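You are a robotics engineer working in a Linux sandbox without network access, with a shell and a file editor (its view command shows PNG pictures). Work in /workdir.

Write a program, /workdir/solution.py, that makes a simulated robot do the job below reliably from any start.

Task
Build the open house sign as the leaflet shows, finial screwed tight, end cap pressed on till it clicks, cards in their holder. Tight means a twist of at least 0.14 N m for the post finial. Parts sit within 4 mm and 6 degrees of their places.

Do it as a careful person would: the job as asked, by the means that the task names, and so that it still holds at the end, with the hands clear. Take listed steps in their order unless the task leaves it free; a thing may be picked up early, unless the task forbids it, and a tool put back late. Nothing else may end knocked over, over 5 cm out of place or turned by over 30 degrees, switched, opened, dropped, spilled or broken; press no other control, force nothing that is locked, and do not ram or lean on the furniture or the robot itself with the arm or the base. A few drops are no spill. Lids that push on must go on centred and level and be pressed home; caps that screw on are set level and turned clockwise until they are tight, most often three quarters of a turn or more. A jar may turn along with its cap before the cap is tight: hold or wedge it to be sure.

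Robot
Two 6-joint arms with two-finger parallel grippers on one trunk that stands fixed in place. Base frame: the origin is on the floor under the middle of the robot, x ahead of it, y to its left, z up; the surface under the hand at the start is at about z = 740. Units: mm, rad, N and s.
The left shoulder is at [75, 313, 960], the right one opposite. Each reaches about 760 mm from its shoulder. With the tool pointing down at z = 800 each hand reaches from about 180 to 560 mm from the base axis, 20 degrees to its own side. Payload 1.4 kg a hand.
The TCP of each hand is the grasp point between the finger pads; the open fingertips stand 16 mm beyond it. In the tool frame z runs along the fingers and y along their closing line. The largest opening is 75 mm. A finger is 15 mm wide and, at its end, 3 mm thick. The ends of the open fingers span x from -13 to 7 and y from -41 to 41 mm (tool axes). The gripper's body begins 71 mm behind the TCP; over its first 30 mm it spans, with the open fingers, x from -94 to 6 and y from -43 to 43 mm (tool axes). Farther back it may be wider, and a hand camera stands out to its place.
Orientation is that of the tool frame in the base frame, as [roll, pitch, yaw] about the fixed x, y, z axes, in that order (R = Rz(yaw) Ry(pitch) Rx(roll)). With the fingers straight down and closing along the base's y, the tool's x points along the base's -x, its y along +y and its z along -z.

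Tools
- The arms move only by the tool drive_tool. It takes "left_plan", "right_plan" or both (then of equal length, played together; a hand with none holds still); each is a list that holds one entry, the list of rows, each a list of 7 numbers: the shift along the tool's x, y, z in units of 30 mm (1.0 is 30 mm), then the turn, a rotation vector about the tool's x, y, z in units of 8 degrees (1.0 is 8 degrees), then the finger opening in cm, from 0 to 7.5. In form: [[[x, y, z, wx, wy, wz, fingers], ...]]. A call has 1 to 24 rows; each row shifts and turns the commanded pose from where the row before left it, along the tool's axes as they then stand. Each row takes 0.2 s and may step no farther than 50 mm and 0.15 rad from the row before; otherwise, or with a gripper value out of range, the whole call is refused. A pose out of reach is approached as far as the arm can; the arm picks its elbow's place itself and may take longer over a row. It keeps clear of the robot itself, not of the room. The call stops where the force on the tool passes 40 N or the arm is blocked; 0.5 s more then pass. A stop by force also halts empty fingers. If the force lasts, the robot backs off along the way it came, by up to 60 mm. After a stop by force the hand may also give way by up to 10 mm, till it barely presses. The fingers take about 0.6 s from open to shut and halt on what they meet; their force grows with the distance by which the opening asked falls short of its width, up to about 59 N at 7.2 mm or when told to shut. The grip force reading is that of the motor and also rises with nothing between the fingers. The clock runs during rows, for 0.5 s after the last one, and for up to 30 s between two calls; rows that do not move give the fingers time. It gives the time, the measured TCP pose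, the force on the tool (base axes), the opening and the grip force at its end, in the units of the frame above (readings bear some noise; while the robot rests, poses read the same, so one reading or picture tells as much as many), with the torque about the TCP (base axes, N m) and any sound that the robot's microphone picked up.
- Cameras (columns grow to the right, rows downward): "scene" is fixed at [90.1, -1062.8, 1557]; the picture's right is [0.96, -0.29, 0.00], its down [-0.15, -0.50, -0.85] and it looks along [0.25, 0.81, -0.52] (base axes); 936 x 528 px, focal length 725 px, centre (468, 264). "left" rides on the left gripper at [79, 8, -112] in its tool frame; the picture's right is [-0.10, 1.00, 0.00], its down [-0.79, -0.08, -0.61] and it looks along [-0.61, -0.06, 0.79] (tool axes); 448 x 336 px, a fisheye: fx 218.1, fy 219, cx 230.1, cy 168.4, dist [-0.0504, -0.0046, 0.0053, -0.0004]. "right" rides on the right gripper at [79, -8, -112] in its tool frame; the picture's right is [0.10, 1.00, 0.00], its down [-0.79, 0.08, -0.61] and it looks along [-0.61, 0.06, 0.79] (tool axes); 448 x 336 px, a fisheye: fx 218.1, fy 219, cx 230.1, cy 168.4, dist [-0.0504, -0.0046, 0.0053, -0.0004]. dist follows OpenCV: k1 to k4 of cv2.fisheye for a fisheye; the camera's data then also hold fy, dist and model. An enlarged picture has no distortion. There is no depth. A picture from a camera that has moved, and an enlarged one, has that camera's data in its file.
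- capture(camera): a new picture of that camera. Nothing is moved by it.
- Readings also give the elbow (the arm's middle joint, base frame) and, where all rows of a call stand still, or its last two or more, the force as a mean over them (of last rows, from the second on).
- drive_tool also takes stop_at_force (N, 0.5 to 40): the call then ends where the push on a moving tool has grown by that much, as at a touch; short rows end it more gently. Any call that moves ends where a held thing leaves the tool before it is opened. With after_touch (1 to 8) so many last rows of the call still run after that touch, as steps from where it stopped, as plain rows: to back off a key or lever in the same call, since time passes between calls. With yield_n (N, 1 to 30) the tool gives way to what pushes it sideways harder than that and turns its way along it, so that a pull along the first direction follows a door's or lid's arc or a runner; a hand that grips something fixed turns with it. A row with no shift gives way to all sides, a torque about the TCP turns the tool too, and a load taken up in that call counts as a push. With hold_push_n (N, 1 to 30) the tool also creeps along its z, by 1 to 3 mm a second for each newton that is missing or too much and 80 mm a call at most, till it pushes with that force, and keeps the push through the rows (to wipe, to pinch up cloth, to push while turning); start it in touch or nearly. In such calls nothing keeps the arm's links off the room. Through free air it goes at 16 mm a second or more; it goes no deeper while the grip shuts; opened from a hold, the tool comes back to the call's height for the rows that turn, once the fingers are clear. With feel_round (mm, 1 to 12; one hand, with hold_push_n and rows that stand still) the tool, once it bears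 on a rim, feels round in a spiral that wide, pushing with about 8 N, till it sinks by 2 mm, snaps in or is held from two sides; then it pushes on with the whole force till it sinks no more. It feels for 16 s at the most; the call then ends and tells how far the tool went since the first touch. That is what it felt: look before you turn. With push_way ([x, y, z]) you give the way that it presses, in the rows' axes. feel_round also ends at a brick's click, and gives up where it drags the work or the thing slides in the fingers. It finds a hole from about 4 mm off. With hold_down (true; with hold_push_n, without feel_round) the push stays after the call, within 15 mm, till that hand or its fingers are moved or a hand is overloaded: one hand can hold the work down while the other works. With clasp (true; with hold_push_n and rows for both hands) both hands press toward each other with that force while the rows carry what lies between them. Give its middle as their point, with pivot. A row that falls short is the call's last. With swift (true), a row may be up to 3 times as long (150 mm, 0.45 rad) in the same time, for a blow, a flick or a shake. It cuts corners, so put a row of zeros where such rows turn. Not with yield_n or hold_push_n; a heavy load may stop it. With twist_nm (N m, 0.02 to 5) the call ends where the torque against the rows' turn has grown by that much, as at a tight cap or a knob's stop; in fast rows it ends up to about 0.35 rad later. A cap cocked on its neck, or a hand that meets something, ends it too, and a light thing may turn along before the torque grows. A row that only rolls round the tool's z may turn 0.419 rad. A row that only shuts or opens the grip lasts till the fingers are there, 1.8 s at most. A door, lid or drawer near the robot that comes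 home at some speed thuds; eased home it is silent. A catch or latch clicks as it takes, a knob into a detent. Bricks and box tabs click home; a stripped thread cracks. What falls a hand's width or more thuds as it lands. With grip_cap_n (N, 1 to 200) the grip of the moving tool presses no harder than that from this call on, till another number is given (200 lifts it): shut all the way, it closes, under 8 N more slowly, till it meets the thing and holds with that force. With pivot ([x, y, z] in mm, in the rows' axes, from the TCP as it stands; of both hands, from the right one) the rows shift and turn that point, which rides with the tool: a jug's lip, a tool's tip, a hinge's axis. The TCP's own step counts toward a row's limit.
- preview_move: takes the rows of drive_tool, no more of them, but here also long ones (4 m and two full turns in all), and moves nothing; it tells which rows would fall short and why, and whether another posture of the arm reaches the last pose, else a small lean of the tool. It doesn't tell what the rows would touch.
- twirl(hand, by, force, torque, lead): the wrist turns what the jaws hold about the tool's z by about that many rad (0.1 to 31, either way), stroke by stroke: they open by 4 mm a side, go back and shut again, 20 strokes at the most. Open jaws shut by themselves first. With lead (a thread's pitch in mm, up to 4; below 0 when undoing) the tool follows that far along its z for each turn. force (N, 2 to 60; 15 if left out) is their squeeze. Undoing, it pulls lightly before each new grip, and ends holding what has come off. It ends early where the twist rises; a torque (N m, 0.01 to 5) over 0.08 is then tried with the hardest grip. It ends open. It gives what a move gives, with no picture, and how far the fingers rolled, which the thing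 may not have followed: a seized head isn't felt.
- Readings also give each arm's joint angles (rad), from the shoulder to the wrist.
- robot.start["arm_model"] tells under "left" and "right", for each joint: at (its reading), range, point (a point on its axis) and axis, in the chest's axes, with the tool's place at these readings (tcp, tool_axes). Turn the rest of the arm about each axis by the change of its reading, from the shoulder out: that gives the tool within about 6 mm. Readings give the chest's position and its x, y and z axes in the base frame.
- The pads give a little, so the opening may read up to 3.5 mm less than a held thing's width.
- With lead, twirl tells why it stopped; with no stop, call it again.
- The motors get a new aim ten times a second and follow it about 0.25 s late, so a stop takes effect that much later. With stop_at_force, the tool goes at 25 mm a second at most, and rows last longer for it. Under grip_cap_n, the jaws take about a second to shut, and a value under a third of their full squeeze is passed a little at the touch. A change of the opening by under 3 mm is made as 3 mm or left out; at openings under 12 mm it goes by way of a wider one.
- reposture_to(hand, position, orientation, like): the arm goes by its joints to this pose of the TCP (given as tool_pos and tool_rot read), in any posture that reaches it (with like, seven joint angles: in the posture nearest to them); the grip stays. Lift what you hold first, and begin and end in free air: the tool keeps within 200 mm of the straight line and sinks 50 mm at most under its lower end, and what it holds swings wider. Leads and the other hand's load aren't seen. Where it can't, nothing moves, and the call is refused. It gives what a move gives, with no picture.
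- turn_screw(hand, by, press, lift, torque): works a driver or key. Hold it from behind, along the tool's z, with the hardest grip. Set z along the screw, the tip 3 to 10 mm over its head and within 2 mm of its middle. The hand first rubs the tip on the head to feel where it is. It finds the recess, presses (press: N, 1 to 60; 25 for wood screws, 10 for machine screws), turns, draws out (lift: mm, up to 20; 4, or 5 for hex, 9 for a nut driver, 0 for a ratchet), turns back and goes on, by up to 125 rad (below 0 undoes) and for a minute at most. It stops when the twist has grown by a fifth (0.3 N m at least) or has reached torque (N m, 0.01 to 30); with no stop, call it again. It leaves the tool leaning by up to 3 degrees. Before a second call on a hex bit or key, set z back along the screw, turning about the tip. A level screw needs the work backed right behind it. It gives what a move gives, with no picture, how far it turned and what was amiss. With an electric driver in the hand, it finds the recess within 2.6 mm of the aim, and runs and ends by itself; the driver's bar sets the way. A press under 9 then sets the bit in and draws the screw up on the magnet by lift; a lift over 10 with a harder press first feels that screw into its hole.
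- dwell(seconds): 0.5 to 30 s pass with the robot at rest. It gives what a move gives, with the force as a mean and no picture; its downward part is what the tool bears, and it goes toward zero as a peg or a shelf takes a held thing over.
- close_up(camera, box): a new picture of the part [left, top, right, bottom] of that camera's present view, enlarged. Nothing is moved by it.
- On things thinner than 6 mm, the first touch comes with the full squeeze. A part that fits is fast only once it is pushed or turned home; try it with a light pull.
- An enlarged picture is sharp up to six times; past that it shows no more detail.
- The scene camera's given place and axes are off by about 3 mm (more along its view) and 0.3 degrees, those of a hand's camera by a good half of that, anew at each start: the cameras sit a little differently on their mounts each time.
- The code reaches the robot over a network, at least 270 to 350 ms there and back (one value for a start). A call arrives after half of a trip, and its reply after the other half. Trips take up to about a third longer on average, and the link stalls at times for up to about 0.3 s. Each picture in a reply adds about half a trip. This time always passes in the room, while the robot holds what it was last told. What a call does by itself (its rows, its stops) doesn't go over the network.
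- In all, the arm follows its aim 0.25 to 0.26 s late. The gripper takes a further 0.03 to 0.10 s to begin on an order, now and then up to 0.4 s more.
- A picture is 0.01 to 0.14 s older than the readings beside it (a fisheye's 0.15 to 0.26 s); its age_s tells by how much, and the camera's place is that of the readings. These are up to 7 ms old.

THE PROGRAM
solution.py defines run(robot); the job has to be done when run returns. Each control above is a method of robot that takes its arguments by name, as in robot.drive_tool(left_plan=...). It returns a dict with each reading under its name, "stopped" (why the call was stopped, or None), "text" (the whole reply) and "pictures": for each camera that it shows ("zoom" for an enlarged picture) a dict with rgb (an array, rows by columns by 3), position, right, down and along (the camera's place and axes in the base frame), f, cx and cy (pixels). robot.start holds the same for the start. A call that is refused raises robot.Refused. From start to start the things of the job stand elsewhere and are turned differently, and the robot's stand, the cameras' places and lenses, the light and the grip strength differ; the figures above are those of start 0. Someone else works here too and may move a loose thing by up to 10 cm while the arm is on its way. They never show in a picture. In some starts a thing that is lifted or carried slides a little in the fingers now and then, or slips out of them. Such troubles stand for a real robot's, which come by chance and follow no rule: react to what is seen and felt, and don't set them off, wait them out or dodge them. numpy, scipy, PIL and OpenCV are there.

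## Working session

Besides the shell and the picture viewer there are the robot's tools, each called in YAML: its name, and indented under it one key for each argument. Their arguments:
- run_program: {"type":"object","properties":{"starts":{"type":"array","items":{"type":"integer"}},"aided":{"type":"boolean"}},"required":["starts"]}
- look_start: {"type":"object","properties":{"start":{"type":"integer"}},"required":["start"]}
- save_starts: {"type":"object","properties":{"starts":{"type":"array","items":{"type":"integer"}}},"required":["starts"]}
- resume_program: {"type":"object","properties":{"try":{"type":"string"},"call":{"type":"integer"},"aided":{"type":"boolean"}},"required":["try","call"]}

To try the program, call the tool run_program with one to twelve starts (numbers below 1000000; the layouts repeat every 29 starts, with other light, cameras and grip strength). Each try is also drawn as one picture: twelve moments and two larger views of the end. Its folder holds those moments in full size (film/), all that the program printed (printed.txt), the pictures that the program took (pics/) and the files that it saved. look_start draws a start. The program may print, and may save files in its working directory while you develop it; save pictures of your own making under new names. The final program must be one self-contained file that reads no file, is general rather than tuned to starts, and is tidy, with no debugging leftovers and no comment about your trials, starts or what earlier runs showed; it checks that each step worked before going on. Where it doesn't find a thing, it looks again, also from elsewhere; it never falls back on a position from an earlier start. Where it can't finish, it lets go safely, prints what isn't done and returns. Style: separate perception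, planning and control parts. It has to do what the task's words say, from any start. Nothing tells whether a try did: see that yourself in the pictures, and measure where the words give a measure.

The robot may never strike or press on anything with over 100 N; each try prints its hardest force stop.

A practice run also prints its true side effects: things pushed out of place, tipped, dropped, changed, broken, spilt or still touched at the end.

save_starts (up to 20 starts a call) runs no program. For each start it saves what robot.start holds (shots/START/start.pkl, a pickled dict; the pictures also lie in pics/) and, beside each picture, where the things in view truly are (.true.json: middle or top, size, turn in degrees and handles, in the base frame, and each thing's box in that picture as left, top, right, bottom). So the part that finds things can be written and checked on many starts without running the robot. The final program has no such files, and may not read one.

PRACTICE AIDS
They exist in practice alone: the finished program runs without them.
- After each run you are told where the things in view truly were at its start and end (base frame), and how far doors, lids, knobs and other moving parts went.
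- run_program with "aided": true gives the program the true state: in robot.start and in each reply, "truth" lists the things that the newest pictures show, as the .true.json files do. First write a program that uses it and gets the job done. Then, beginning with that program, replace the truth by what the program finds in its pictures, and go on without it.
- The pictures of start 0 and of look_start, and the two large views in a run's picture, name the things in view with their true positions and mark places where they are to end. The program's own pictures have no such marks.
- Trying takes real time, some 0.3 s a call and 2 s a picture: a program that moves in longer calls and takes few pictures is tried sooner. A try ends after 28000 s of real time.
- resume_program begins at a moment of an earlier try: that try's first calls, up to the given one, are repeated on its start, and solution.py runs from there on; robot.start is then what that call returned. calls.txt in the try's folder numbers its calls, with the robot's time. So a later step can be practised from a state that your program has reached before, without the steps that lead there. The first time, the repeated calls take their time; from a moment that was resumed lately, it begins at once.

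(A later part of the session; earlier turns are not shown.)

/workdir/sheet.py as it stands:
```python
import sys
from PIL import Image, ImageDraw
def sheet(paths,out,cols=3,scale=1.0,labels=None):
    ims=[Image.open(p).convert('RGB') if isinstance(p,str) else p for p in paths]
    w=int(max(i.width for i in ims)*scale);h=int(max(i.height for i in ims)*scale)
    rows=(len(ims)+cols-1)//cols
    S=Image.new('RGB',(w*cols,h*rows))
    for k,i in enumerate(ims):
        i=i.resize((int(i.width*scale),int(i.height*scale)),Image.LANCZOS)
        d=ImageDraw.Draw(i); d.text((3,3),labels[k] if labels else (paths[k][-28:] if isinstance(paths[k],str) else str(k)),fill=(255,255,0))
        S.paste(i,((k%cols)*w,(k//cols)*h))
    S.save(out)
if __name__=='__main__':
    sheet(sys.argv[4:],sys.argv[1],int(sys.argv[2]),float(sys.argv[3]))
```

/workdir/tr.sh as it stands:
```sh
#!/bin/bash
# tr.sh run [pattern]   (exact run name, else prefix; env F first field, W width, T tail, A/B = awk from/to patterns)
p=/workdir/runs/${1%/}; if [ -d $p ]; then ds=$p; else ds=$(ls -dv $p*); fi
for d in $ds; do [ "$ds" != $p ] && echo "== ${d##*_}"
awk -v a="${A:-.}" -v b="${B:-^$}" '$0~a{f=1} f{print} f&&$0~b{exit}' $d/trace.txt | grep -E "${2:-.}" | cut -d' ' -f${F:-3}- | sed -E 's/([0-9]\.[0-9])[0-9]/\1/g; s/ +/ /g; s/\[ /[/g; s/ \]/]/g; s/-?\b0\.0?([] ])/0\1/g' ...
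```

```bash
cd /workdir && F=1 W=200 H=40 A='^1104 ' B='^1126 ' ./tr.sh 047_start15; F=1 W=200 ./tr.sh 047_start15 'fit.*rider' | head -40 | cut -d' ' -f1,3,5-7 | tr '\n' ';'
```

```text
1104 2687s fit#315 base+++++++++ n1795 f65 w53 moved 1.9mm 0.2deg
1104 2687s fit#316 cards n416 f73 w29 moved 0.1mm 0.1deg
1104 2688s SIGN {'cards': '0.3/1.0'} true po+1.0 ar+3.0 pa-2.5 ri+1.5z929
1104 2688s checkpoint cards place
1104 2688s PLACED cards 0.2 0.9 0.5
1108 2693s fit#317 base+++++++++ n1457 f63 w48 moved 0.1mm 0.0deg
1108 2693s fit#318 arm n170 f77 w54 moved 0.1mm 0.3deg
1108 2694s fit#319 panel n198 f47 w38 moved 0.3mm 0.3deg
1108 2694s fit#320 rider n135 f59 w32 moved 0.2mm 0.2deg
1108 2695s twins rider ['63+0', '64-10', '63+22', '63+10']
1108 2695s TROUBLE the rider is another way round than it seemed
1108 2695s WHERE install review inspect check_marks
1108 2695s checkpoint trouble
1114 2700s fit#321 base++++++++ n1660 f65 w56 moved 0.1mm 0.0deg
1114 2700s fit#322 arm n210 f75 w54 moved 0.1mm 0.1deg
1114 2701s fit#323 panel n270 f53 w42 moved 0.0mm 0.1deg
1114 2701s fit#324 cards n265 f80 w40 moved 0.1mm 0.3deg
1114 2701s SIGN {'arm': '2.1/3.2', 'panel': '-0.7/0.7', 'cards': '0.5/1.5'} true po+1.0 ar+3.0 pa-2.5 ri+1.5z929
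1121 2711s fit#325 base++++++++ n565 f55 w44 moved 0.0mm 0.0deg
1121 2712s fit#326 base++++++++ n24 f33 w31 moved 0.0mm 0.0deg
1121 2712s fit#327 base++++++++ n341 f53 w42 moved 0.1mm 0.0deg
1123 2714s fit#328 rack n394 f65 w45 moved 0.3mm 0.1deg
1124 2715s fit#329 leaflet n430 f86 w64 moved 0.1mm 0.0deg
1126 2717s fit#330 rider n208 f74 w36 moved 0.5mm 0.3deg
23 fit#10 n246 f71 w46;69 fit#29 n247 f69 w43;225 fit#84 n247 f71 w47;573 fit#184 n229 f49 w46;578 fit#186 n202 f37 w25;584 fit#188 n98 f56 w34;588 fit#190 n103 f48 w28;597 fit#192 n206 f51 w42;601 fit#194 n188 f58 w43;606 fit#196 n193 f48 w36;612 fit#198 n155 f49 w28;618 fit#200 n326 f55 w29;625 fit#202 n292 f61 w40;633 fit#204 n307 f45 w31;642 fit#206 n295 f63 w28;651 fit#208 n185 f58 w36;656 fit#210 n177 f56 w34;664 fit#212 n327 f61 w37;669 fit#216 n256 f65 w45;691 fit#224 n256 f63 w36;939 fit#264 n316 f60 w50;1108 fit#320 n135 f59 w32;1126 fit#330 n208 f74 w36;1154 fit#338 n164 f55 w41;1160 fit#340 n114 f57 w43;1166 fit#342 n247 f56 w40;1169 fit#344 n142 f54 w35;1178 fit#346 n161 f60 w39;1181 fit#348 n192 f56 w34;1187 fit#350 n220 f52 w35;1193 fit#352 n222 f62 w41;1201 fit#354 n511 f60 w36;1209 fit#356 n576 f58 w44;1217 fit#358 n381 f55 w40;1223 fit#360 n382 f54 w37;1231 fit#362 n447 f53 w40;1237 fit#366 n368 f65 w38;
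```

```bash
cd /workdir && d=runs/047_start15; python3 sheet.py v/a.png 1 0.7 $d/f184.jpg $d/f212.jpg $d/f320.jpg $d/f362.jpg
```

```text
(no output)
```

View /workdir/v/a.png

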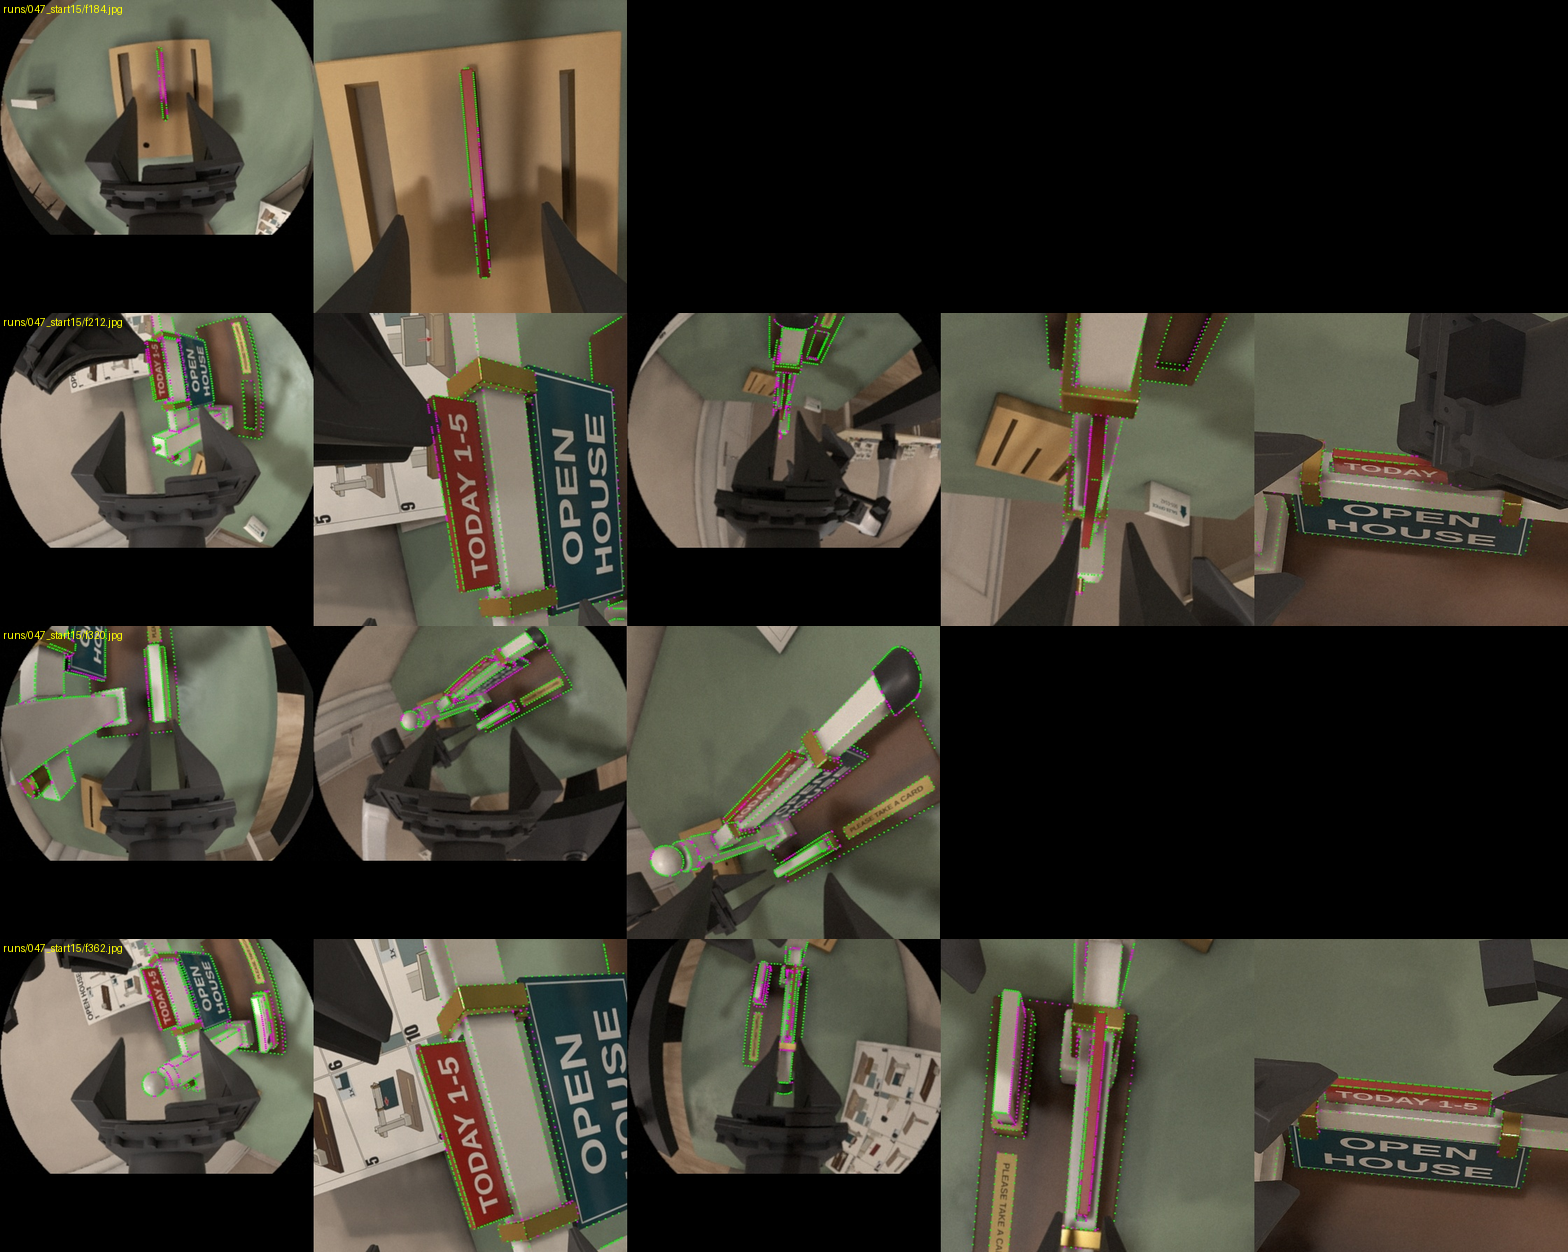

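```bash
cd /workdir && F=1 W=150 H=80 ./tr.sh 047_start28 'MOVE|TROUBLE|WHERE|PLACED|TEXT|END' | grep -v "torque grew" | sed -n '14,80p'; echo; F=1 W=110 H=100 ./tr.sh 047_start26 'reseat|TROUBLE|WHERE|END|MOVE.* place '
```

```text
454 1630s MOVE holder shove right 0.1 2.0 staging
480 1734s MOVE holder shove right 0.1 2.0 staging
560 1907s MOVE peg take left 4.3 
576 1925s MOVE peg place left 1.9 
612 1990s PLACED peg 0 0.3 0.4
617 2000s MOVE panel take left 10.6 
633 2023s MOVE panel hand over left 10.2 
652 2061s MOVE panel place right 0.8 
733 2200s MOVE panel reseat right 2.5 -2.3 1.1 1.1
772 2265s PLACED panel -0.4 0.2 0.4
772 2265s MOVE cap take right 6.1 
786 2286s MOVE cap place right 1.4 
830 2403s TEXT drive_tool heard: snap
843 2427s PLACED cap -1.2 1.4 0.2
849 2437s MOVE rider take left 9.9 
866 2458s MOVE rider place left 4.5 
924 2603s TROUBLE the rider doesn't go home
924 2603s WHERE install make_move place seat push_home
952 2649s MOVE arm reseat right 6.5 2.6 2.5 1.8
981 2708s PLACED arm -0.7 2.8 1.2
981 2708s MOVE rider place left 5.7 
1056 2914s TROUBLE the rider doesn't go home
1056 2914s WHERE install make_move place seat push_home
1101 2992s MOVE arm reseat right 1.5 3.6 2.5 1.7
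1133 3046s PLACED arm 0.1 1.9 1.2
1133 3052s MOVE rider take left 12.3 
1148 3071s MOVE rider set down left 12.0 
1162 3095s MOVE rider take right 1.8 
1179 3115s MOVE rider place right 0.6 
1230 3205s PLACED rider 0 0.2 1.4
1235 3210s MOVE finial take right 5.3 
1251 3227s MOVE finial place right 1.7 
1288 3283s PLACED finial 5.9 0.2 0.4
1490 3868s MOVE holder take right 16.0 
1506 3894s MOVE holder set down right 13.5 
1521 3943s MOVE holder take left 7.2 
1536 3968s MOVE holder place left 4.3 
1569 4058s PLACED holder 0 0.4 0.5
1569 4061s MOVE cards take left 13.5 
1584 4086s MOVE cards set down left 13.5 
1598 4119s MOVE cards take left 8.0 
1614 4146s MOVE cards place left 6.0 
1635 4202s END SystemExit('time limit')

64 332s MOVE post place left 0.2 
78 368s TROUBLE the left hand met something
78 368s WHERE install make_move place enter steer_to check_free
131 491s MOVE post place right 0.1 
182 582s MOVE arm place right 0.1 
263 784s MOVE peg place left 1.0 
341 924s MOVE panel place right 1.6 
453 1137s MOVE panel reseat right 2.5 3.2 0.9 1.4
503 1220s MOVE cap place right 2.1 
563 1372s MOVE arm reseat right 1.1 3.0 2.1 1.3
597 1435s MOVE panel reseat right 2.4 -8.2 0.2 0.6
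634 1495s MOVE arm reseat right 0.9 -3.9 1.9 1.4
661 1535s MOVE panel reseat right 2.5 -3.8 0.3 1.0
683 1569s MOVE arm reseat right 1.0 -4.0 2.3 1.7
709 1614s MOVE panel reseat right 2.7 -3.9 0.6 1.1
732 1645s MOVE arm reseat right 1.1 -3.7 1.7 1.4
758 1689s MOVE panel reseat right 2.4 -3.9 0.3 0.9
781 1722s MOVE arm reseat right 1.2 -3.6 1.8 1.5
806 1765s MOVE panel reseat right 2.3 -4.2 0.2 0.7
838 1811s MOVE arm reseat right 1.0 -3.4 2.2 1.6
863 1843s MOVE panel reseat right 2.4 -4.2 0.5 0.9
895 1887s MOVE arm reseat right 1.1 -3.1 2.2 1.5
922 1925s MOVE panel reseat right 2.1 -4.2 0.2 0.6
978 2002s MOVE rider place right 0.9 
1067 2166s MOVE finial place right 3.0 
1375 3013s MOVE holder place left 4.4 
1425 3101s MOVE cards place left 6.8 
1469 3183s END undone [] true po+1.0 ar+2.0 pa-2.5 ri+0.5z929
```

```bash
cd /workdir && F=1 W=150 H=90 A='^558 ' B='^709 .*reseat' ./tr.sh 047_start26 'MOVE|SIGN|press|seen|released|gap|PLACED' | cut -d' ' -f1,3-
```

```text
558 SIGN {'cap': '4.8/0.4'} true po+1.0 ar+4.0 pa-9.5
558 PLACED cap 4.7 0.4 0.8
563 SIGN {'arm': '3.0/2.2', 'panel': '-7.4/0.3'} true po+1.0 ar+4.0 pa-9.5
563 MOVE arm reseat right 1.1 3.0 2.1 1.3
577 gap 15.5 16
578 press 57.0 2.5 0 -> 57.7 [-1.1 0 0.7] [0 -0.1 0.3] [-5.6, -4.8, -0.9]
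583 seen 53.1 [-0.2 0 0.5] [0.8 -0.3 0]
584 press 57.0 3.5 1 -> 58.5 [0.1 0 0.7] [0.5 0.2 0.1] [4.5, -1.9, 3.6]
589 seen 56.3 [-0.1 0 0.4] [0.6 -0.3 0.1]
590 released at -0.3 0.4 0.5
597 SIGN {'arm': '-0.3/2.0'} true po+1.0 ar+1.0 pa-10.5
597 PLACED arm -0.2 2.0 1.4
597 MOVE panel reseat right 2.4 -8.2 0.2 0.6
608 gap 23.8 24.6
612 seen 161.9 [-0.4 0 -1.6] [0 -0.7 -0.8]
613 press 157.6 0 0 -> 159.1 [0.7 0 1.0] [-0.1 -0.5 0] [-6.7, -1.4, -1.9]
617 seen 161.5 [0.8 0 -0.2] [0.4 0 0.6]
618 press 154.1 0 0 -> 156.6 [0.9 0 -0.1] [0.4 -0.2 0] [-3.4, 0.1, -0.7]
622 seen 158.4 [0.8 0 0] [0.2 0 0.7]
623 press 153.1 0 0 -> 156.3 [0.3 0 -1.0] [0.4 -0.5 0.3] [6.5, 1.0, 0.1]
627 seen 156.6 [0.8 0 -1.4] [0 -0.6 0.8]
628 released at -0.4 1.5 1.1
634 SIGN {'panel': '-0.1/0.8'} true po+1.0 ar+1.0 pa-5.5
634 PLACED panel 0 0.8 1.2
634 MOVE arm reseat right 0.9 -3.9 1.9 1.4
648 gap 15.1 16
649 press 57.0 2.5 0 -> 61.2 [0 0 1.6] [0.9 0.1 -0.1] [-1.1, -0.6, -1.5]
653 seen 56.0 [1.1 0 1.1] [1.3 -0.3 -1.1]
654 released at -0.7 2.1 1.7
661 SIGN {'arm': '-0.2/2.4'} true po+1.0 ar+1.0 pa-5.5
661 PLACED arm -0.2 2.3 1.6
661 MOVE panel reseat right 2.5 -3.8 0.3 1.0
672 gap 23.8 24.6
676 seen 156.7 [0.8 0 -1.3] [0.1 -0.6 0.9]
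677 released at -0.6 0.8 1.1
683 SIGN {'panel': '-0.2/0.8'} true po+1.0 ar+1.0 pa-6.5
683 PLACED panel -0.1 0.7 1.2
683 MOVE arm reseat right 1.0 -4.0 2.3 1.7
696 gap 15.1 16
697 press 57.0 2.5 0 -> 58.7 [0.2 0 1.9] [0.5 0 -0.1] [-4.5, -0.9, -2.4]
701 seen 55.6 [0.8 0 0.8] [1.0 0 -0.7]
702 released at -0.1 1.6 1.3
709 SIGN {'arm': '0.1/1.9'} true po+1.0 ar+1.0 pa-5.5
709 PLACED arm 0 1.9 1.4
709 MOVE panel reseat right 2.7 -3.9 0.6 1.1
```

```bash
cd /workdir && F=1 W=150 H=50 A='^866 ' B='^924 .*TROUBLE' ./tr.sh 047_start28 'MOVE|SIGN|press|seen|released|gap|PLACED|edge|ENTERED|fit.*rider' | cut -d' ' -f1,3-
```

```text
866 fit#384 rider n196 f67 w36 moved 2.3mm 0.7deg
866 MOVE rider place left 4.5 
873 fit#386 rider n246 f35 w30 moved 1.7mm 0.3deg
873 seen -15.1 [-3.0 -0.8 0] [-0.1 0 -0.4]
880 fit#388 rider n200 f58 w32 moved 1.7mm 0.1deg
880 seen -11.1 [1.1 2.2 0] [0.2 0.2 0.3]
885 edge [-42. -2.5 0] -> 7.6 [0.7 -0.9 0]
889 fit#390 rider n212 f45 w31 moved 0.8mm 0.3deg
889 seen 5.3 [-0.2 -1.5 0] [-0.3 -0.5 0]
889 ENTERED rider 0
890 press 9.0 2.5 0 -> 5.9 [0.2 -1.9 0] [-0.7 -0.3 -0.3] [-3.2, 0.2, -0.1]
894 fit#392 rider n193 f51 w32 moved 0.6mm 0.3deg
894 seen 4.0 [-0.1 -1.4 0] [-0.9 -0.6 0]
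895 press 9.0 3.5 1 -> 5.9 [0.2 -0.3 0] [-0.1 -0.2 -0.2] [-0.6, 1.1, 5.7]
899 fit#394 rider n207 f44 w28 moved 0.2mm 0.2deg
899 seen 4.4 [0 0.5 0] [-0.9 -0.7 -0.4]
900 press 9.0 4.5 1.5 -> 5.2 [-0.1 0 0] [-0.3 -0.6 -0.2] [-5.3, 3.3, 4.3]
904 fit#396 rider n198 f46 w30 moved 1.3mm 0.3deg
904 seen 4.0 [0 -1.2 0] [-0.6 -0.8 -0.2]
905 press 9.0 5 2 -> 4.9 [1.3 0 0] [-0.4 -0.8 -0.1] [1.0, 1.2, 6.8]
909 fit#398 rider n213 f44 w27 moved 0.3mm 0.3deg
909 seen 3.4 [0 -1.1 0] [-1.2 -1.3 -0.2]
910 press 9.0 6 1.5 -> 4.3 [-0.7 0.5 0] [0 -0.4 -0.1] [2.7, -1.0, 8.2]
914 fit#400 rider n212 f39 w27 moved 0.7mm 0.1deg
914 seen 3.4 [0 -0.6 0] [-0.4 -0.6 -0.3]
915 press 9.0 6 2.5 -> 4.3 [-0.7 0.8 0] [-0.2 0 -0.1] [-2.9, 2.3, 7.8]
919 fit#402 rider n163 f44 w31 moved 0.4mm 0.1deg
919 seen 3.5 [-0.2 -0.7 0] [-0.6 -0.1 -0.5]
920 press 9.0 7.5 2 -> 3.8 [-1.0 0.9 0] [-0.3 -0.5 -0.2] [-5.9, 3.5, 5.8]
924 fit#404 rider n207 f44 w31 moved 0.6mm 0.1deg
924 seen 3.9 [-0.3 -0.6 0] [-0.8 -0.4 -0.4]
```

```bash
cd /workdir && d=runs/047_start28; python3 sheet.py v/a.png 1 0.8 $d/f388.jpg $d/f404.jpg; F=1 W=150 H=50 A='^924 .*TROUBLE' B='^1101 ' ./tr.sh 047_start28 'MOVE|SIGN|seen|released|PLACED|edge|ENTERED|TROUBLE' | cut -d' ' -f1,3- | cut -c1-90
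```

```text
924 TROUBLE the rider doesn't go home
931 SIGN {'arm': '2.5/2.5', 'panel': '0.5/0.4'} true po+0 ar+4.0 pa-2.5 ri-1.5z948
952 MOVE arm reseat right 6.5 2.6 2.5 1.8
969 seen 53.1 [0.8 0 0.8] [1.1 -1.0 -0.5]
975 seen 56.1 [0 0 0.4] [0.7 -0.9 0.3]
976 released at -1.0 1.5 1.2
981 SIGN {'arm': '-0.8/2.8'} true po+0 ar+1.0 pa-1.5
981 PLACED arm -0.7 2.8 1.2
981 MOVE rider place left 5.7 
988 seen -13.3 [0.9 0.8 0] [-0.3 0.2 0.1]
995 seen -8.2 [0 1.6 0] [0 0.7 0.2]
999 edge [-42. -2.5 0] -> -0.2 [3.4 -6.7 -0.2]
1004 seen -3.5 [2.6 0.1 0] [-1.0 -1.4 -0.6]
1013 seen -7.6 [0 0.5 0] [-0.3 0 0.1]
1016 edge [42. -2.5 0] -> 6.8 [0.2 -1.2 0]
1021 seen 5.7 [0.1 -0.5 0] [-0.7 -0.9 -0.5]
1021 ENTERED rider 1
1026 seen 4.7 [0 -0.8 0] [-1.3 -1.4 -0.3]
1031 seen 4.8 [-0.3 -0.5 0] [-0.9 -0.4 -0.3]
1036 seen 5.2 [-0.2 -0.6 0] [-0.6 -0.2 -0.3]
1041 seen -1.5 [-0.4 -0.8 0] [-1.9 -0.7 -0.3]
1046 seen -0.2 [-0.5 -0.4 0] [-1.3 -0.7 -0.1]
1051 seen 0.1 [-0.4 0 0] [-0.9 -0.4 -0.2]
1056 seen 0.6 [-0.4 0.1 0] [-0.1 -0.4 -0.1]
1056 TROUBLE the rider doesn't go home
1063 SIGN {'arm': '3.7/2.8', 'panel': '0.9/0.6'} true po+0 ar+4.0 pa-0.5 ri-0.5z950
```

View /workdir/v/a.png

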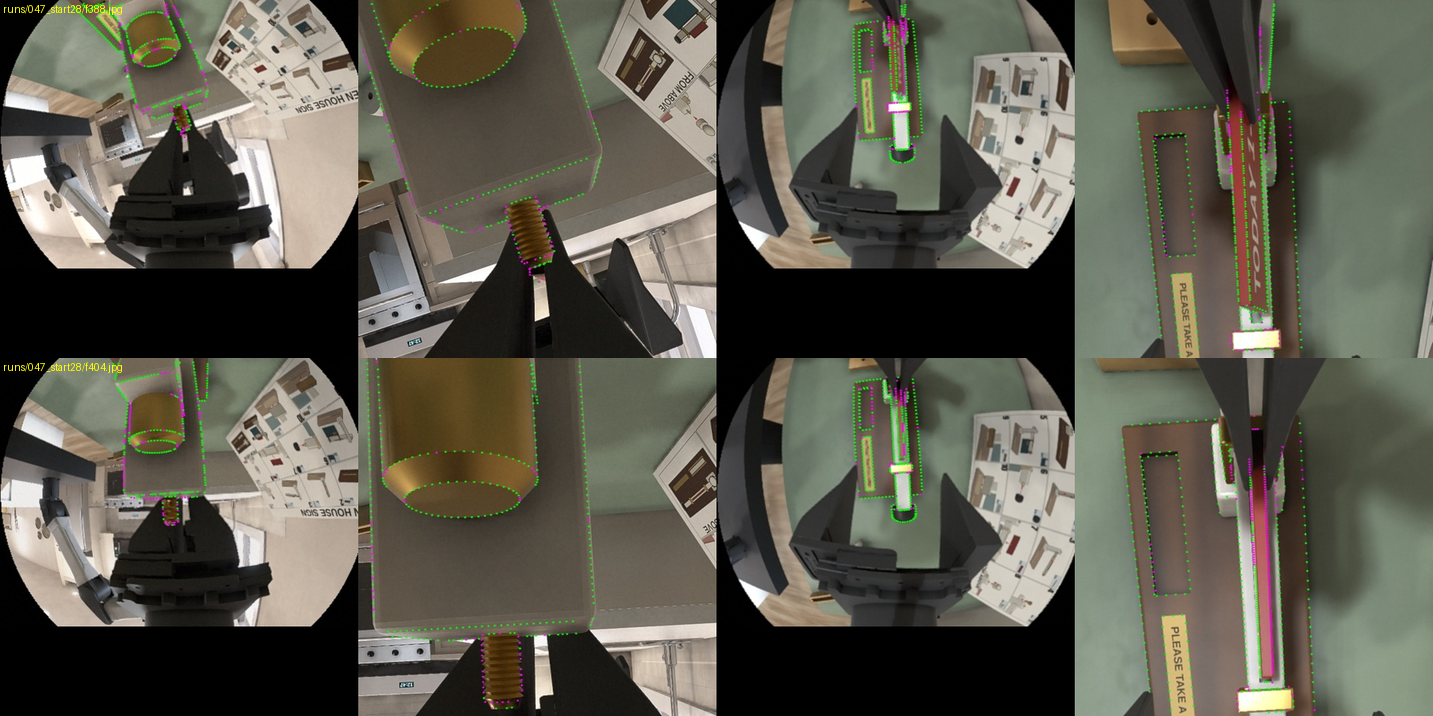

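```bash
cd /workdir && cat src/55_grasp.py | head -c 29500
```

```text
# ======================================================================================
# Planning: grasps, and the way of a part from where it lies to its seat
# ======================================================================================

APPROACH = 40.0   # the hand comes up to a grasp, and leaves it, along its fingers from this far
LIFT = 25.0       # a part is lifted off, and set down from, this high
STANDOFF = 15.0   # a part is lined up this far before its first touch
RUN_UP = 8.0      # and a shoving fingertip this far
OPEN_TO_TAKE, OPEN_TO_LEAVE = 14.0, 9.0


@dataclass
class Grasps:
    """Tool poses in a part's frame, each with the part's width between the fingers and a cost."""

    tools: np.ndarray
    widths: np.ndarray
    costs: np.ndarray

    def __getitem__(self, which):
        which = np.atleast_1d(which)
        return Grasps(self.tools[which], self.widths[which], self.costs[which])

    def __len__(self):
        return len(self.tools)

    def repeated(self, turns):
        return Grasps((turns[:, None] @ self.tools).reshape(-1, 4, 4), np.tile(self.widths, len(turns)),
                      np.tile(self.costs, len(turns)))

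    def choice(self, more_costs, count):
        """Indices of up to so many cheap and unlike grasps."""
        costs, chosen = self.costs + more_costs, []
        while len(chosen) < count and np.isfinite(costs).any():
            chosen.append(costs.argmin())
            unlike = (self.tools - self.tools[chosen[-1]]) / (0.4, 0.4, 0.4, 25)
            costs = costs + 2 * np.exp(-(unlike ** 2).sum((1, 2)))
            costs[chosen[-1]] = np.inf
        return np.array(chosen, int)


@dataclass
class Move:
    """What is to be done next for a part: 'take', 'shove', 'sidestep', 'place', 'hand over' or 'set down'."""

    kind: str
    cost: float
    part: np.ndarray = None  # the part's pose; of a sidestep, the base's
    side: str = None         # the hand that takes it
    grasp: Grasps = None
    gap: float = None
    tool: np.ndarray = None  # of a shove: the tool's pose at the first touch, and its step from there
    step: np.ndarray = None


@functools.cache
def grasps_of(name):
    part, rows = PARTS[name], []
    space = Space([(part.shape, pose())])
    for middle, line, width, cost in part.pinches:
        across = np.cross(line, Y if line[0] else X)
        for side, depth in itertools.product((1, -1), (0, 5, 9)):
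            along = rot(np.arange(0, 360, 10)[:, None] * DEG * line) @ across
            axes = np.stack(np.broadcast_arrays(np.cross(side * line, along), side * line, along), -1)
            tools = pose(middle - depth * along, axes)
            rows += [(tool, width, cost + (depth / 8) ** 2 + 3 * np.exp(-clear))
                     for tool, clear in zip(tools, space.of_hand(tools, width + OPEN_TO_TAKE)) if clear > 0]
    return Grasps(*map(np.array, zip(*rows)))


def reach_cost(room):
    return np.where(room > 0, 6 * np.exp(-np.abs(room) / 0.1), np.inf)


def sweep_costs(arm, space, widths, stations, slack=0.0):
    """The costs of passing stations, each (array of tool poses, opening beyond the width); inf if barred."""
    shape = stations[0][0].shape[:-2]
    widths = np.broadcast_to(widths, shape).ravel()
    alive, room, clear, last = np.arange(len(widths)), np.inf, AMPLE, None
    for tools, extra in stations:
        tools = tools.reshape(-1, 4, 4)[alive]
        q, room_here = arm.solve(tools)
        room = np.minimum(room, room_here) * (1 if last is None else np.abs(q - last).max(1) < 1.2)
        clear = np.where(room > 0, clear, -1.0)
        for width in np.unique(widths[alive]):
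            which = (clear > 0) & (widths[alive] == width)
            clear[which] = np.minimum(clear[which], space.of_hand(tools[which], min(width + extra, WIDEST)) + slack)
        clear[clear > 0] = np.minimum(clear[clear > 0], space.of_limbs(arm.frames(q[clear > 0])) + slack)
        alive, room, last, clear = (values[clear > 0] for values in (alive, room, q, clear))
    costs = np.full(len(widths), np.inf)
    swaying = np.min([space.of_hand(tools.reshape(-1, 4, 4)[alive], 20, 0.17) for tools, _ in stations[::3]], 0)
    costs[alive] = reach_cost(room) + 4 * np.exp(-clear / 2) + 0.25 * np.maximum(-swaying, 0)
    if arm.shunned:
        q = arm.solve(stations[0][0].reshape(-1, 4, 4)[alive])[0]
        costs[alive] += 3 * np.exp(-(norm(q[:, None] - arm.shunned) / 0.45) ** 2).sum(1) ** 2
    return costs.reshape(shape)


def strain_costs(arm, tools, way):
    """Grows with the levers at which a push along a way acts on the soft wrist joints."""
    frames = arm.frames(arm.solve(tools)[0])
    levers = [dot(np.cross((tools - frames[j])[..., :3, 3], way), frames[j][..., :3, arm.AXES[j]]) for j in (3, 4, 5)]
    return norm(np.stack(levers, -1)) / 20


def wedge_costs(arm, tools, point, way):
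    """Grows with the sideways force that the arm's bending makes of a drag at a point; it may jam a sliding part."""
    force = np.linalg.inv(arm.compliance(arm.solve(tools)[0], point) + 0.15 * np.eye(3)) @ way
    return 6 * (norm(np.cross(force, way)) / (force @ way)) ** 2


def plan_hold(name, arms, scenes, more_costs, slack=0.0):
    """The grasp of a part on the sign that suits all scenes (poses of things); more_costs rates grasps for an arm."""
    grasps, moves = grasps_of(name).repeated(PARTS[name].turns[:None if PARTS[name].round else 1]), [Move("take", np.inf)]
    for side, arm in arms.items():
        costs = more_costs(arm, grasps)
        for poses in scenes:
            stations = [(poses[name] @ grasps.tools @ pose(-step * Z), OPEN_TO_TAKE) for step in (0, APPROACH / 2, APPROACH)]
            costs = costs + sweep_costs(arm, Space(surroundings(poses, name)), grasps.widths, stations, slack)
        k = costs.argmin()
        moves.append(Move("take", costs[k], scenes[0][name], side, grasps[k], grasps.widths[k] + OPEN_TO_TAKE))
    return cheapest(moves)


def plan_brace(arms, poses, point, way):
    """The grasp of the post that best takes up a push."""
    def strain(arm, grasps):
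        tools = poses["post"] @ grasps.tools
        return strain_costs(arm, tools, way) + norm(np.cross(tools[:, :3, 3] - point, way)) / 12

    return plan_hold("post", arms, [poses], strain)


def plan_regrasp(name, arms, poses):
    """The grasp by which a part that is near its seat is best brought home."""
    def strain(arm, grasps):
        return grasps.costs + (name == "cap") * strain_costs(arm, poses[name] @ grasps.tools, way)

    host = poses[PARTS[name].host]
    way = host[:3, :3] @ PARTS[name].way
    home = shifted(poses[name], way * (way @ (host @ PARTS[name].seat - poses[name])[:3, 3]))
    return plan_hold(name, arms, [poses, {**poses, name: home}], strain, slack=1.5)


def plan_stroke(name, arms, poses):
    """The grasp from which a hand can turn an upright round part farthest clockwise, and that angle."""
    grasps, step, best = grasps_of(name), 10 * DEG, (Move("take", np.inf), 0.0)
    grasps = grasps[grasps.costs < 1.5]
    parts = poses[name] @ pose(axes=axis_turns(2, -step * np.arange(36)))
    tools = parts[:, None] @ grasps.tools
    for side, arm in arms.items():
        stations = [(tools @ pose(-back * Z), OPEN_TO_TAKE) for back in (0, APPROACH)]
        costs, q = sweep_costs(arm, Space(surroundings(poses, name)), grasps.widths, stations), arm.solve(tools)[0]
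        costs[np.abs(q - np.roll(q, 1, 0)).max(-1) > 0.4] = np.inf
        for count in range(1, 16):
            costs = np.maximum(costs, np.roll(costs, -1, 0))
            total = costs + 2 * grasps.costs + 40 / count
            at, k = np.unravel_index(total.argmin(), total.shape)
            if total[at, k] < best[0].cost:
                best = Move("take", total[at, k], parts[at], side, grasps[k], grasps.widths[k] + OPEN_TO_TAKE), count * step
    return best


class Routes:
    """The ways by which the hands can bring one part to its seat, among things at given poses."""

    CHANGE_COST = 6.0
    TRIED = 40

    def __init__(self, name, arms, poses, crowd=(), slack=0.0):
        """The part is not set down among the crowd; slack is taken off the usual margins."""
        self.name, self.part, self.arms, self.poses, self.slack = name, PARTS[name], arms, poses, slack
        self.space = Space(surroundings(poses, name))
        self.neighbours = Space([thing for thing in (*surroundings(poses, name), *crowd) if thing is not TABLE])
        self.onward = functools.cache(self.onward)
        self.depots = functools.cache(self.depots)

    def inland(self, spots):
        """How far spots are from the table's open edges."""
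        x, y, _ = apply(inv(self.poses["bench"]), spots).T
        return np.minimum(TABLE_FRONT + y, TABLE_END - np.abs(x))

    def taking(self, side, grasps, parts, slack=0.0):
        """The costs (poses by grasps) of taking the part from, or setting it down at, given poses."""
        tools = parts[..., None, :, :] @ grasps.tools
        stations = [(tools, OPEN_TO_TAKE), (tools @ pose(-APPROACH * Z), OPEN_TO_TAKE), (shifted(tools, LIFT * Z), 0)]
        return sweep_costs(self.arms[side], self.space, grasps.widths, stations, self.slack + slack)

    def takes(self, side, skewed):
        """For each grasp, the best move that takes the part from where it is.

        In a skewed grasp the fingers come askew, and the part turns into line as they shut. Only at a
        thin wall may they lean far.
        """
        grasps, at = grasps_of(self.name), self.poses[self.name]
        middle = apply(at, self.part.shape.middle)
        outward = np.cross(unit((middle - self.arms[side].origin) * (1, 1, 0)), Z)
        in_rack = apply(at, self.part.shape.vertices)[:, 2].min() > TABLE_TOP + 2.5
        skews = [(0, 0)]
        if skewed and (in_rack or self.part.round):
            skews += [(0, 4)] if in_rack else [(0, 8), (0, 16)]
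        elif skewed:
            skews = [*itertools.product((0, -15, 15, -30, 30, -42, 42), (0, 8))]
            skews += [(0, lean) for lean in range(20, 46, 3)] * (self.name == "holder")
        moves, whole = [Move("take", np.inf)] * len(grasps), Space(surroundings(self.poses))
        for yaw, lean in skews:
            parts = turned(turned(at, yaw * DEG * Z, middle), lean * DEG * outward, middle) @ self.part.turns
            tools = parts[:, None] @ grasps.tools
            pivot = (0, 0, lean / 4 if lean < 20 else 12, 1)
            tools[..., :3, 3] += (((at @ self.part.turns)[:, None] @ grasps.tools - tools) @ pivot)[..., :3]
            extra = OPEN_TO_TAKE + abs(yaw) + (lean if lean < 20 else 6)
            stations = [(tools, extra), (tools @ pose(-APPROACH * Z), extra), (shifted(tools, LIFT * Z), extra)]
            space = whole if yaw or lean >= 20 else self.space
            costs = sweep_costs(self.arms[side], space, grasps.widths, stations, self.slack) + abs(yaw) / 6 + lean / 3
            costs[:, np.where(grasps.widths > 6, lean >= 20, yaw != 0 or lean == 8)] = np.inf
            for k, turn in enumerate(costs.argmin(0)):
                if costs[turn, k] < moves[k].cost:
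                    moves[k] = Move("take", costs[turn, k], tools[turn, k] @ inv(grasps.tools[k]), side, grasps[k],
                                    min(grasps.widths[k] + extra, WIDEST))
        return moves

    def places(self, side, grasps, slack=0.0):
        host = self.poses[self.part.host]
        back = -host[:3, :3] @ self.part.way
        seats = host @ self.part.seat @ self.part.turns
        tools = shifted(seats, self.part.spare * back)[:, None] @ grasps.tools
        way_in = np.linspace(self.part.travel + STANDOFF - self.part.spare, 0, 2 + int(self.part.travel / 40))
        stations = [(shifted(tools, step * back), 0) for step in way_in]
        stations += [(tools @ pose(-step * Z), OPEN_TO_LEAVE) for step in (0, APPROACH / 3, APPROACH)]
        costs = sweep_costs(self.arms[side], self.space, grasps.widths, stations, self.slack + slack)
        if back[2] > 0.9:  # the hand's own camera should look down into the mouth
            sights = (tools @ (*CAMERA_SPOT, 1))[..., :3] - apply(seats[0], self.part.noses[0])
            costs += 8 * np.maximum(0.35 - unit(sights)[..., 2], 0)
        if self.name == "cap":
            costs += strain_costs(self.arms[side], tools, back)
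        if self.name == "panel":
            costs += wedge_costs(self.arms[side], tools, apply(seats[0], self.part.noses[0]), back)
        return [Move("place", costs[turn, k], seats[turn]) for k, turn in enumerate(costs.argmin(0))]

    def hand_overs(self, side, grasps, changes):
        other = OTHER[side]
        takers = self.onward(other, changes)
        takers = takers[takers.choice(0, self.TRIED)]
        random = np.random.default_rng(0)
        parts = pose(random.uniform((330, -90, 900), (440, 90, 1080), (900, 3)),
                     Rotation.random(900, random).as_matrix()) @ pose(-self.part.shape.middle)
        parts = parts[self.space.clearance(parts, part_skin(self.name)) >= AMPLE]
        risks = 8 * np.exp(-self.inland(apply(parts, [self.part.shape.middle])[:, 0]) / 45)

        def meeting_costs(hand, held):
            tools = parts[:, None] @ held.tools
            stations = [(tools @ pose(-step * Z), 2 * OPEN_TO_TAKE) for step in (0, APPROACH)]
            return sweep_costs(self.arms[hand], self.space, held.widths, stations, -15)

        giving, taking, moves = meeting_costs(side, grasps), meeting_costs(other, takers) + takers.costs, []
        for k, tool in enumerate(grasps.tools):
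            giver = Space(hand_bodies(tool, grasps.widths[k]) + hand_bodies(tool, grasps.widths[k] + OPEN_TO_TAKE)[:2])
            clear = np.full(len(takers), AMPLE)
            for width, extra in itertools.product(np.unique(takers.widths), (0, OPEN_TO_TAKE)):
                which = takers.widths == width
                clear[which] = np.minimum(clear[which], giver.of_hand(takers.tools[which], min(width + extra, WIDEST)))
            costs = (giving[:, k] + risks)[:, None] + taking + np.where(clear > 2, 6 * np.exp(-np.abs(clear) / 5), np.inf)
            moves.append(self.first_free_meeting(side, grasps[k], takers, parts, costs))
        return moves

    def first_free_meeting(self, side, grasp, takers, parts, costs):
        """The cheapest of the meetings (poses by takers) at which the two arms keep clear of each other."""
        giver, taker = self.arms[side], self.arms[OTHER[side]]
        for at, k in zip(*np.unravel_index(np.argsort(costs, axis=None)[:6], costs.shape)):
            if np.isfinite(costs[at, k]):
                bodies = giver.bodies(giver.solve(parts[at] @ grasp.tools[0])[0], grasp.widths[0])
                q = taker.solve(parts[at] @ takers.tools[k:k + 1])[0]
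                if min(Space(bodies).of_limbs(taker.frames(q))[0],
                       Space(bodies[:len(LIMBS)]).of_arm(taker, q, WIDEST)[0]) > 10:
                    return Move("hand over", costs[at, k] + self.CHANGE_COST, parts[at], OTHER[side], takers[k],
                                min(takers.widths[k] + OPEN_TO_TAKE, WIDEST))
        return Move("hand over", np.inf)

    def free_poses(self, lying):
        """Slides and turns of a pose to the roomiest spots of the table, and the room there."""
        spots = np.array([(x, y, 0) for x in range(260, 570, 25) for y in range(-300, 301, 25)])
        spots = spots[self.inland(spots) > 85]
        parts = pose(spots[:, None], rot(np.arange(0, 360, 20)[:, None] * DEG * Z)) @ lying
        clear = self.neighbours.clearance(parts.reshape(-1, 4, 4), part_skin(self.name), 20.0).reshape(parts.shape[:2])
        merit, chosen = np.median(clear, 1) - 0.06 * norm(spots - (340, 0, 0)), []
        for _ in range(6):
            chosen.append(merit.argmax())
            merit[norm(spots - spots[chosen[-1]]) < 70] = -np.inf
        return parts[chosen][clear[chosen] > 0], clear[chosen][clear[chosen] > 0]

    def forms(self, grasps, rest):
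        """Those equal forms of grasps that keep the hand off the table at a resting part, and the grasp of each."""
        forms = grasps.repeated(self.part.turns[:1 if abs(rest[2, 2]) > 0.99 else None])
        free = np.flatnonzero(Space([TABLE]).of_hand(resting(self.name, rest) @ forms.tools, 40) > -self.slack - 2)
        return forms[free], free % len(grasps)

    def depots(self, way, changes):
        """Free poses on the table in one of the part's rests, each with the cost of getting from there to the seat."""
        rest = self.part.rests[way]
        parts, clear = self.free_poses(resting(self.name, rest))
        costs = np.full(len(parts), np.inf)
        for side in SIDES:
            takers = self.forms(self.onward(side, changes), rest)[0]
            takers = takers[Space([TABLE]).of_hand(resting(self.name, rest) @ takers.tools, 40) > 0.5]
            takers = takers[takers.choice(0, self.TRIED)]
            costs = np.minimum(costs, (self.taking(side, takers, parts) + takers.costs).min(1, initial=np.inf))
        costs += self.part.steady[way] + 2 - 2 * clear / AMPLE
        return parts[np.isfinite(costs)], costs[np.isfinite(costs)]

    def set_downs_at(self, side, grasps, rest, parts, onward, slack):
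        (forms, owners), moves = self.forms(grasps, rest), [Move("set down", np.inf)] * len(grasps)
        costs = self.taking(side, forms, parts, slack).T + onward + self.CHANGE_COST
        for tool, k, row in zip(forms.tools, owners, costs):
            if row.min(initial=np.inf) < moves[k].cost:
                moves[k] = Move("set down", row.min(), parts[row.argmin()] @ tool @ inv(grasps.tools[k]))
        return moves

    def set_downs(self, side, grasps, changes, slack=0.0):
        options = [self.set_downs_at(side, grasps, self.part.rests[way], *self.depots(way, changes), slack)
                   for way in range(len(self.part.steady))]
        return [cheapest(moves) for moves in zip(*options)]

    def any_set_down(self, side, grasp):
        """A move that lays the part anywhere on the table, if need be with the fingers straight down."""
        for rest in (*self.part.rests[not self.part.steady:], INVERTED @ grasp.tools[0, :3, :3].T):
            move = self.set_downs_at(side, grasp, rest, self.free_poses(resting(self.name, rest))[0], 0, 2.0)[0]
            if np.isfinite(move.cost):
                break
        return move

    def from_hand(self, side, grasps, changes, slack=0.0):
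        """For each grasp, the best next move, with at most so many changes of grasp to come."""
        options = [self.places(side, grasps, slack)]
        if changes and len(grasps) and not self.part.round:
            options.append(self.hand_overs(side, grasps, changes - 1))
        if changes and len(grasps) and self.part.steady:
            options.append(self.set_downs(side, grasps, changes - 1, slack))
        return [cheapest(moves) for moves in zip(*options)]

    def onward(self, side, changes):
        """The grasps from which a hand gets the part to its seat, with their whole costs."""
        grasps = grasps_of(self.name)
        if changes:
            grasps = grasps[grasps.choice(0, 2 * self.TRIED)]
        costs = grasps.costs + [move.cost for move in self.from_hand(side, grasps, changes)]
        return Grasps(grasps.tools, grasps.widths, costs)[np.isfinite(costs)]

    def best_take(self, sequel, skewed, count=None):
        """The best move that takes the part up; sequel gives the moves that would follow grasps."""
        grasps, moves = grasps_of(self.name), [Move("take", np.inf)]
        for side in SIDES:
            takes = self.takes(side, skewed)
            costs = np.array([move.cost for move in takes])
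            chosen = grasps.choice(costs, count) if count else np.flatnonzero(np.isfinite(costs))
            if len(chosen):
                moves += [replace(takes[k], cost=costs[k] + grasps.costs[k] + then.cost)
                          for k, then in zip(chosen, sequel(side, grasps[chosen]))]
        return cheapest(moves)

    def pushed(self, spot, step):
        """Where the part comes to lie when a fingertip shoves one spot of it by a step."""
        at, gyration = self.poses[self.name], 0.62 * self.part.shape.radius
        for k in range(10):
            middle = apply(at, self.part.shape.middle)
            lever = np.cross(Z, spot + k * step / 10 - middle) / gyration
            slide = np.linalg.solve(np.eye(3) + np.outer(lever, lever), step / 10)
            at = shifted(turned(at, lever @ slide / gyration * Z, middle), slide)
        return at

    def shoves(self):
        """Moves by which shut fingers may shove the lying part along, low down on its sides."""
        at, whole = self.poses[self.name], Space(surroundings(self.poses))
        points = apply(at, self.part.shape.vertices)
        ahead = unit(min(at[:3, :3].T, key=lambda axis: abs(axis[2])) * (1, 1, 0))
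        for quarter, share, length in itertools.product(range(4), (0.12, 0.5, 0.88), (20, 40)):
            way = rot(quarter * np.pi / 2 * Z) @ ahead
            axes = np.c_[way, np.cross(way, Z), -Z]
            low, high = (points @ axes).min(0), (points @ axes).max(0)
            spot = axes @ (low[0], low[1] + share * (high[1] - low[1]), high[2] - min(6, (high[2] - low[2]) / 2))
            leans = np.array([axes @ rot(yaw * DEG * Z) @ rot(lean * DEG * Y) @ rot(roll * DEG * Z) for yaw in range(-150, 181, 30)
                              for lean in (0, 20, 35, 50) for roll in (0, 90, -90)])
            tips = corners((-5, -3, FINGERTIP), (6, 3, FINGERTIP)) @ np.swapaxes(leans, 1, 2) @ axes
            tools = pose(spot - np.c_[tips[..., 0].max(1), tips[..., 1].mean(1), tips[..., 2].max(1)] @ axes.T, leans)
            starts = shifted(tools, -RUN_UP * way)
            for side, arm in self.arms.items():
                costs = (sweep_costs(arm, whole, 0, [(starts, 0), (shifted(starts, APPROACH * Z), 0)])
                         + sweep_costs(arm, self.space, 0, [(starts, 0), (shifted(tools, length * way), 0)]))
                if np.isfinite(costs).any():
                    yield Move("shove", costs.min(), self.pushed(spot, length * way), side, tool=tools[costs.argmin()], step=length * way)

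    def best_shove(self):
        """The shove after which the part is best taken."""
        moves = [Move("shove", np.inf)]
        for move in self.shoves():
            if self.neighbours.clearance(move.part[None], part_skin(self.name))[0] > 2:
                then = Routes(self.name, self.arms, {**self.poses, self.name: move.part})
                moves.append(replace(move, cost=move.cost / 3 + cheapest(then.takes(move.side, True)).cost))
        return cheapest(moves)

    def last_resort(self):
        """A move after which a part can be taken that now can't."""
        return cheapest([self.best_shove(), plan_sidestep(self)])

    def first_move(self):
        best = Move("take", np.inf)
        for changes, skewed, enough in ((0, False, 7), (0, True, 10), (1, False, 15), (1, True, 22), (2, True, 0)):
            take = self.best_take(functools.partial(self.from_hand, changes=changes), skewed, changes and self.TRIED)
            best = cheapest([best, take])
            if best.cost < enough:
                break
        return best

    def next_move(self, side, grasp):
        best = Move("place", np.inf)
        for changes in range(3):
            best = cheapest([best, *self.from_hand(side, grasp, changes, slack=2.0)])
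            if best.cost < 8 + 14 * changes:
                break
        return best


def cheapest(moves):
    return min(moves, key=lambda move: move.cost)


# ======================================================================================
# Planning: looking ahead to later steps
# ======================================================================================

STEPS = ("post", "arm", "peg", "panel", "cap", "rider", "finial", "holder", "cards")


class Staging(Routes):
    """The ways to bring a part to a spot from which later routes lead on."""

    def __init__(self, later, poses):
        super().__init__(later.name, later.arms, poses, slack=later.slack)
        self.depots = later.depots

    def from_hand(self, side, grasps, changes, slack=0.0):
        return self.set_downs(side, grasps, changes // 2, slack)

    def first_move(self):
        return self.best_take(functools.partial(self.from_hand, changes=0), True, self.TRIED)

    def last_resort(self):
        return self.best_shove()


def foreseen(poses, base, name):
    """Where things will be when a part's turn comes, with the base at a given pose."""
    poses = {**poses, "base": base}
    for earlier in STEPS[:STEPS.index(name)]:
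        poses[earlier] = poses[PARTS[earlier].host] @ PARTS[earlier].seat
    return poses


def in_way_of_base(poses, goal, riding=STEPS[:2]):
    """The things that the base would meet on its way to a goal, once some parts ride on it."""
    track = np.array([between(poses["base"], goal, share) for share in (0, 0.5, 1)])
    gaps = {name: Space([(PARTS[name].shape, at)]).clearance(track, part_skin("base")) for name, at in poses.items()}
    return {name for name, gap in gaps.items() if gap.min() < min(10, gap[0] - 1)} - {"base", *riding}


def seat_costs(arms, poses, base):
    """The costs of reaching those seats that are hard to reach, with the base at a given pose."""
    fixtures = {name: at for name, at in poses.items() if not PARTS[name].host}
    routes = (Routes(name, arms, foreseen(fixtures, base, name)) for name in ("peg", "panel", "rider", "holder", "cards"))
    return np.array([min(each.onward(side, 0).costs.min(initial=40) for side in SIDES) for each in routes])


def is_handy(arms, poses):
    return seat_costs(arms, poses, poses["base"]).max() < 9.5


def plan_base(arms, poses):
    """A pose of the base, close to where it is, at which the hands reach all the later seats."""
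    def option(pull, yaw):
        for aside in (0, -12, 12):
            goal = nudged(poses["base"], np.r_[-pull, aside, 0, 0, 0, yaw * DEG])
            met = in_way_of_base(poses, goal)
            if all(PARTS[name].host and name not in RACK_SLOTS for name in met):
                return goal, seat_costs(arms, poses, goal).sum() + 5 * len(met) + pull / 20 + abs(yaw) / 6
        return None, 200

    if is_handy(arms, poses):
        return poses["base"]
    goals, costs = zip(*(option(pull, yaw) for pull in (0, 21, 42) for yaw in range(-18, 22, 3)))
    costs = ndimage.convolve1d(np.reshape(costs, (3, -1)), (0.2, 0.6, 0.2), mode="nearest")
    return goals[costs.argmin()] if costs.min() < min(seat_costs(arms, poses, poses["base"]).sum(), 120) else poses["base"]


def plan_sidestep(routes):
    """A slide of the base, for the time of one step, after which the sign no longer bars the routes of a part."""
    name, poses, options = routes.name, routes.poses, []
    riding = STEPS[:STEPS.index(name)]
    on_base = Space([(PARTS["base"].shape, poses["base"])]).clearance(shifted(poses[name], -8 * Z)[None], part_skin(name))[0] < -3
    for step in (*50 * circle(12), *85 * circle(12)) if riding and not on_base else ():
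        goal = shifted(poses["base"], step)
        if routes.inland(goal[:3, 3]) > 160 and not in_way_of_base(poses, goal, riding):
            then = Routes(name, routes.arms, foreseen(poses, goal, name))
            options.append((min(cheapest(then.takes(side, True)).cost for side in SIDES) + 6 + norm(step) / 25, then))
    for cost, then in sorted(options, key=lambda option: option[0])[:4]:
        if np.isfinite(cost) and np.isfinite(then.first_move().cost + plan_slide(then.arms, poses, then.poses["base"], riding).cost):
            return Move("sidestep", cost, then.poses["base"])
    return Move("sidestep", np.inf)


def plan_slide(arms, poses, goal, riding):
    """The grasp, low on the post, by which the base is best slid to a goal."""
    there = {**poses, **{name: goal @ inv(poses["base"]) @ poses[name] for name in ("base", *riding)}}
    return plan_hold("post", arms, [poses, there], lambda arm, grasps: grasps.tools[:, 2, 3] / 10)
```

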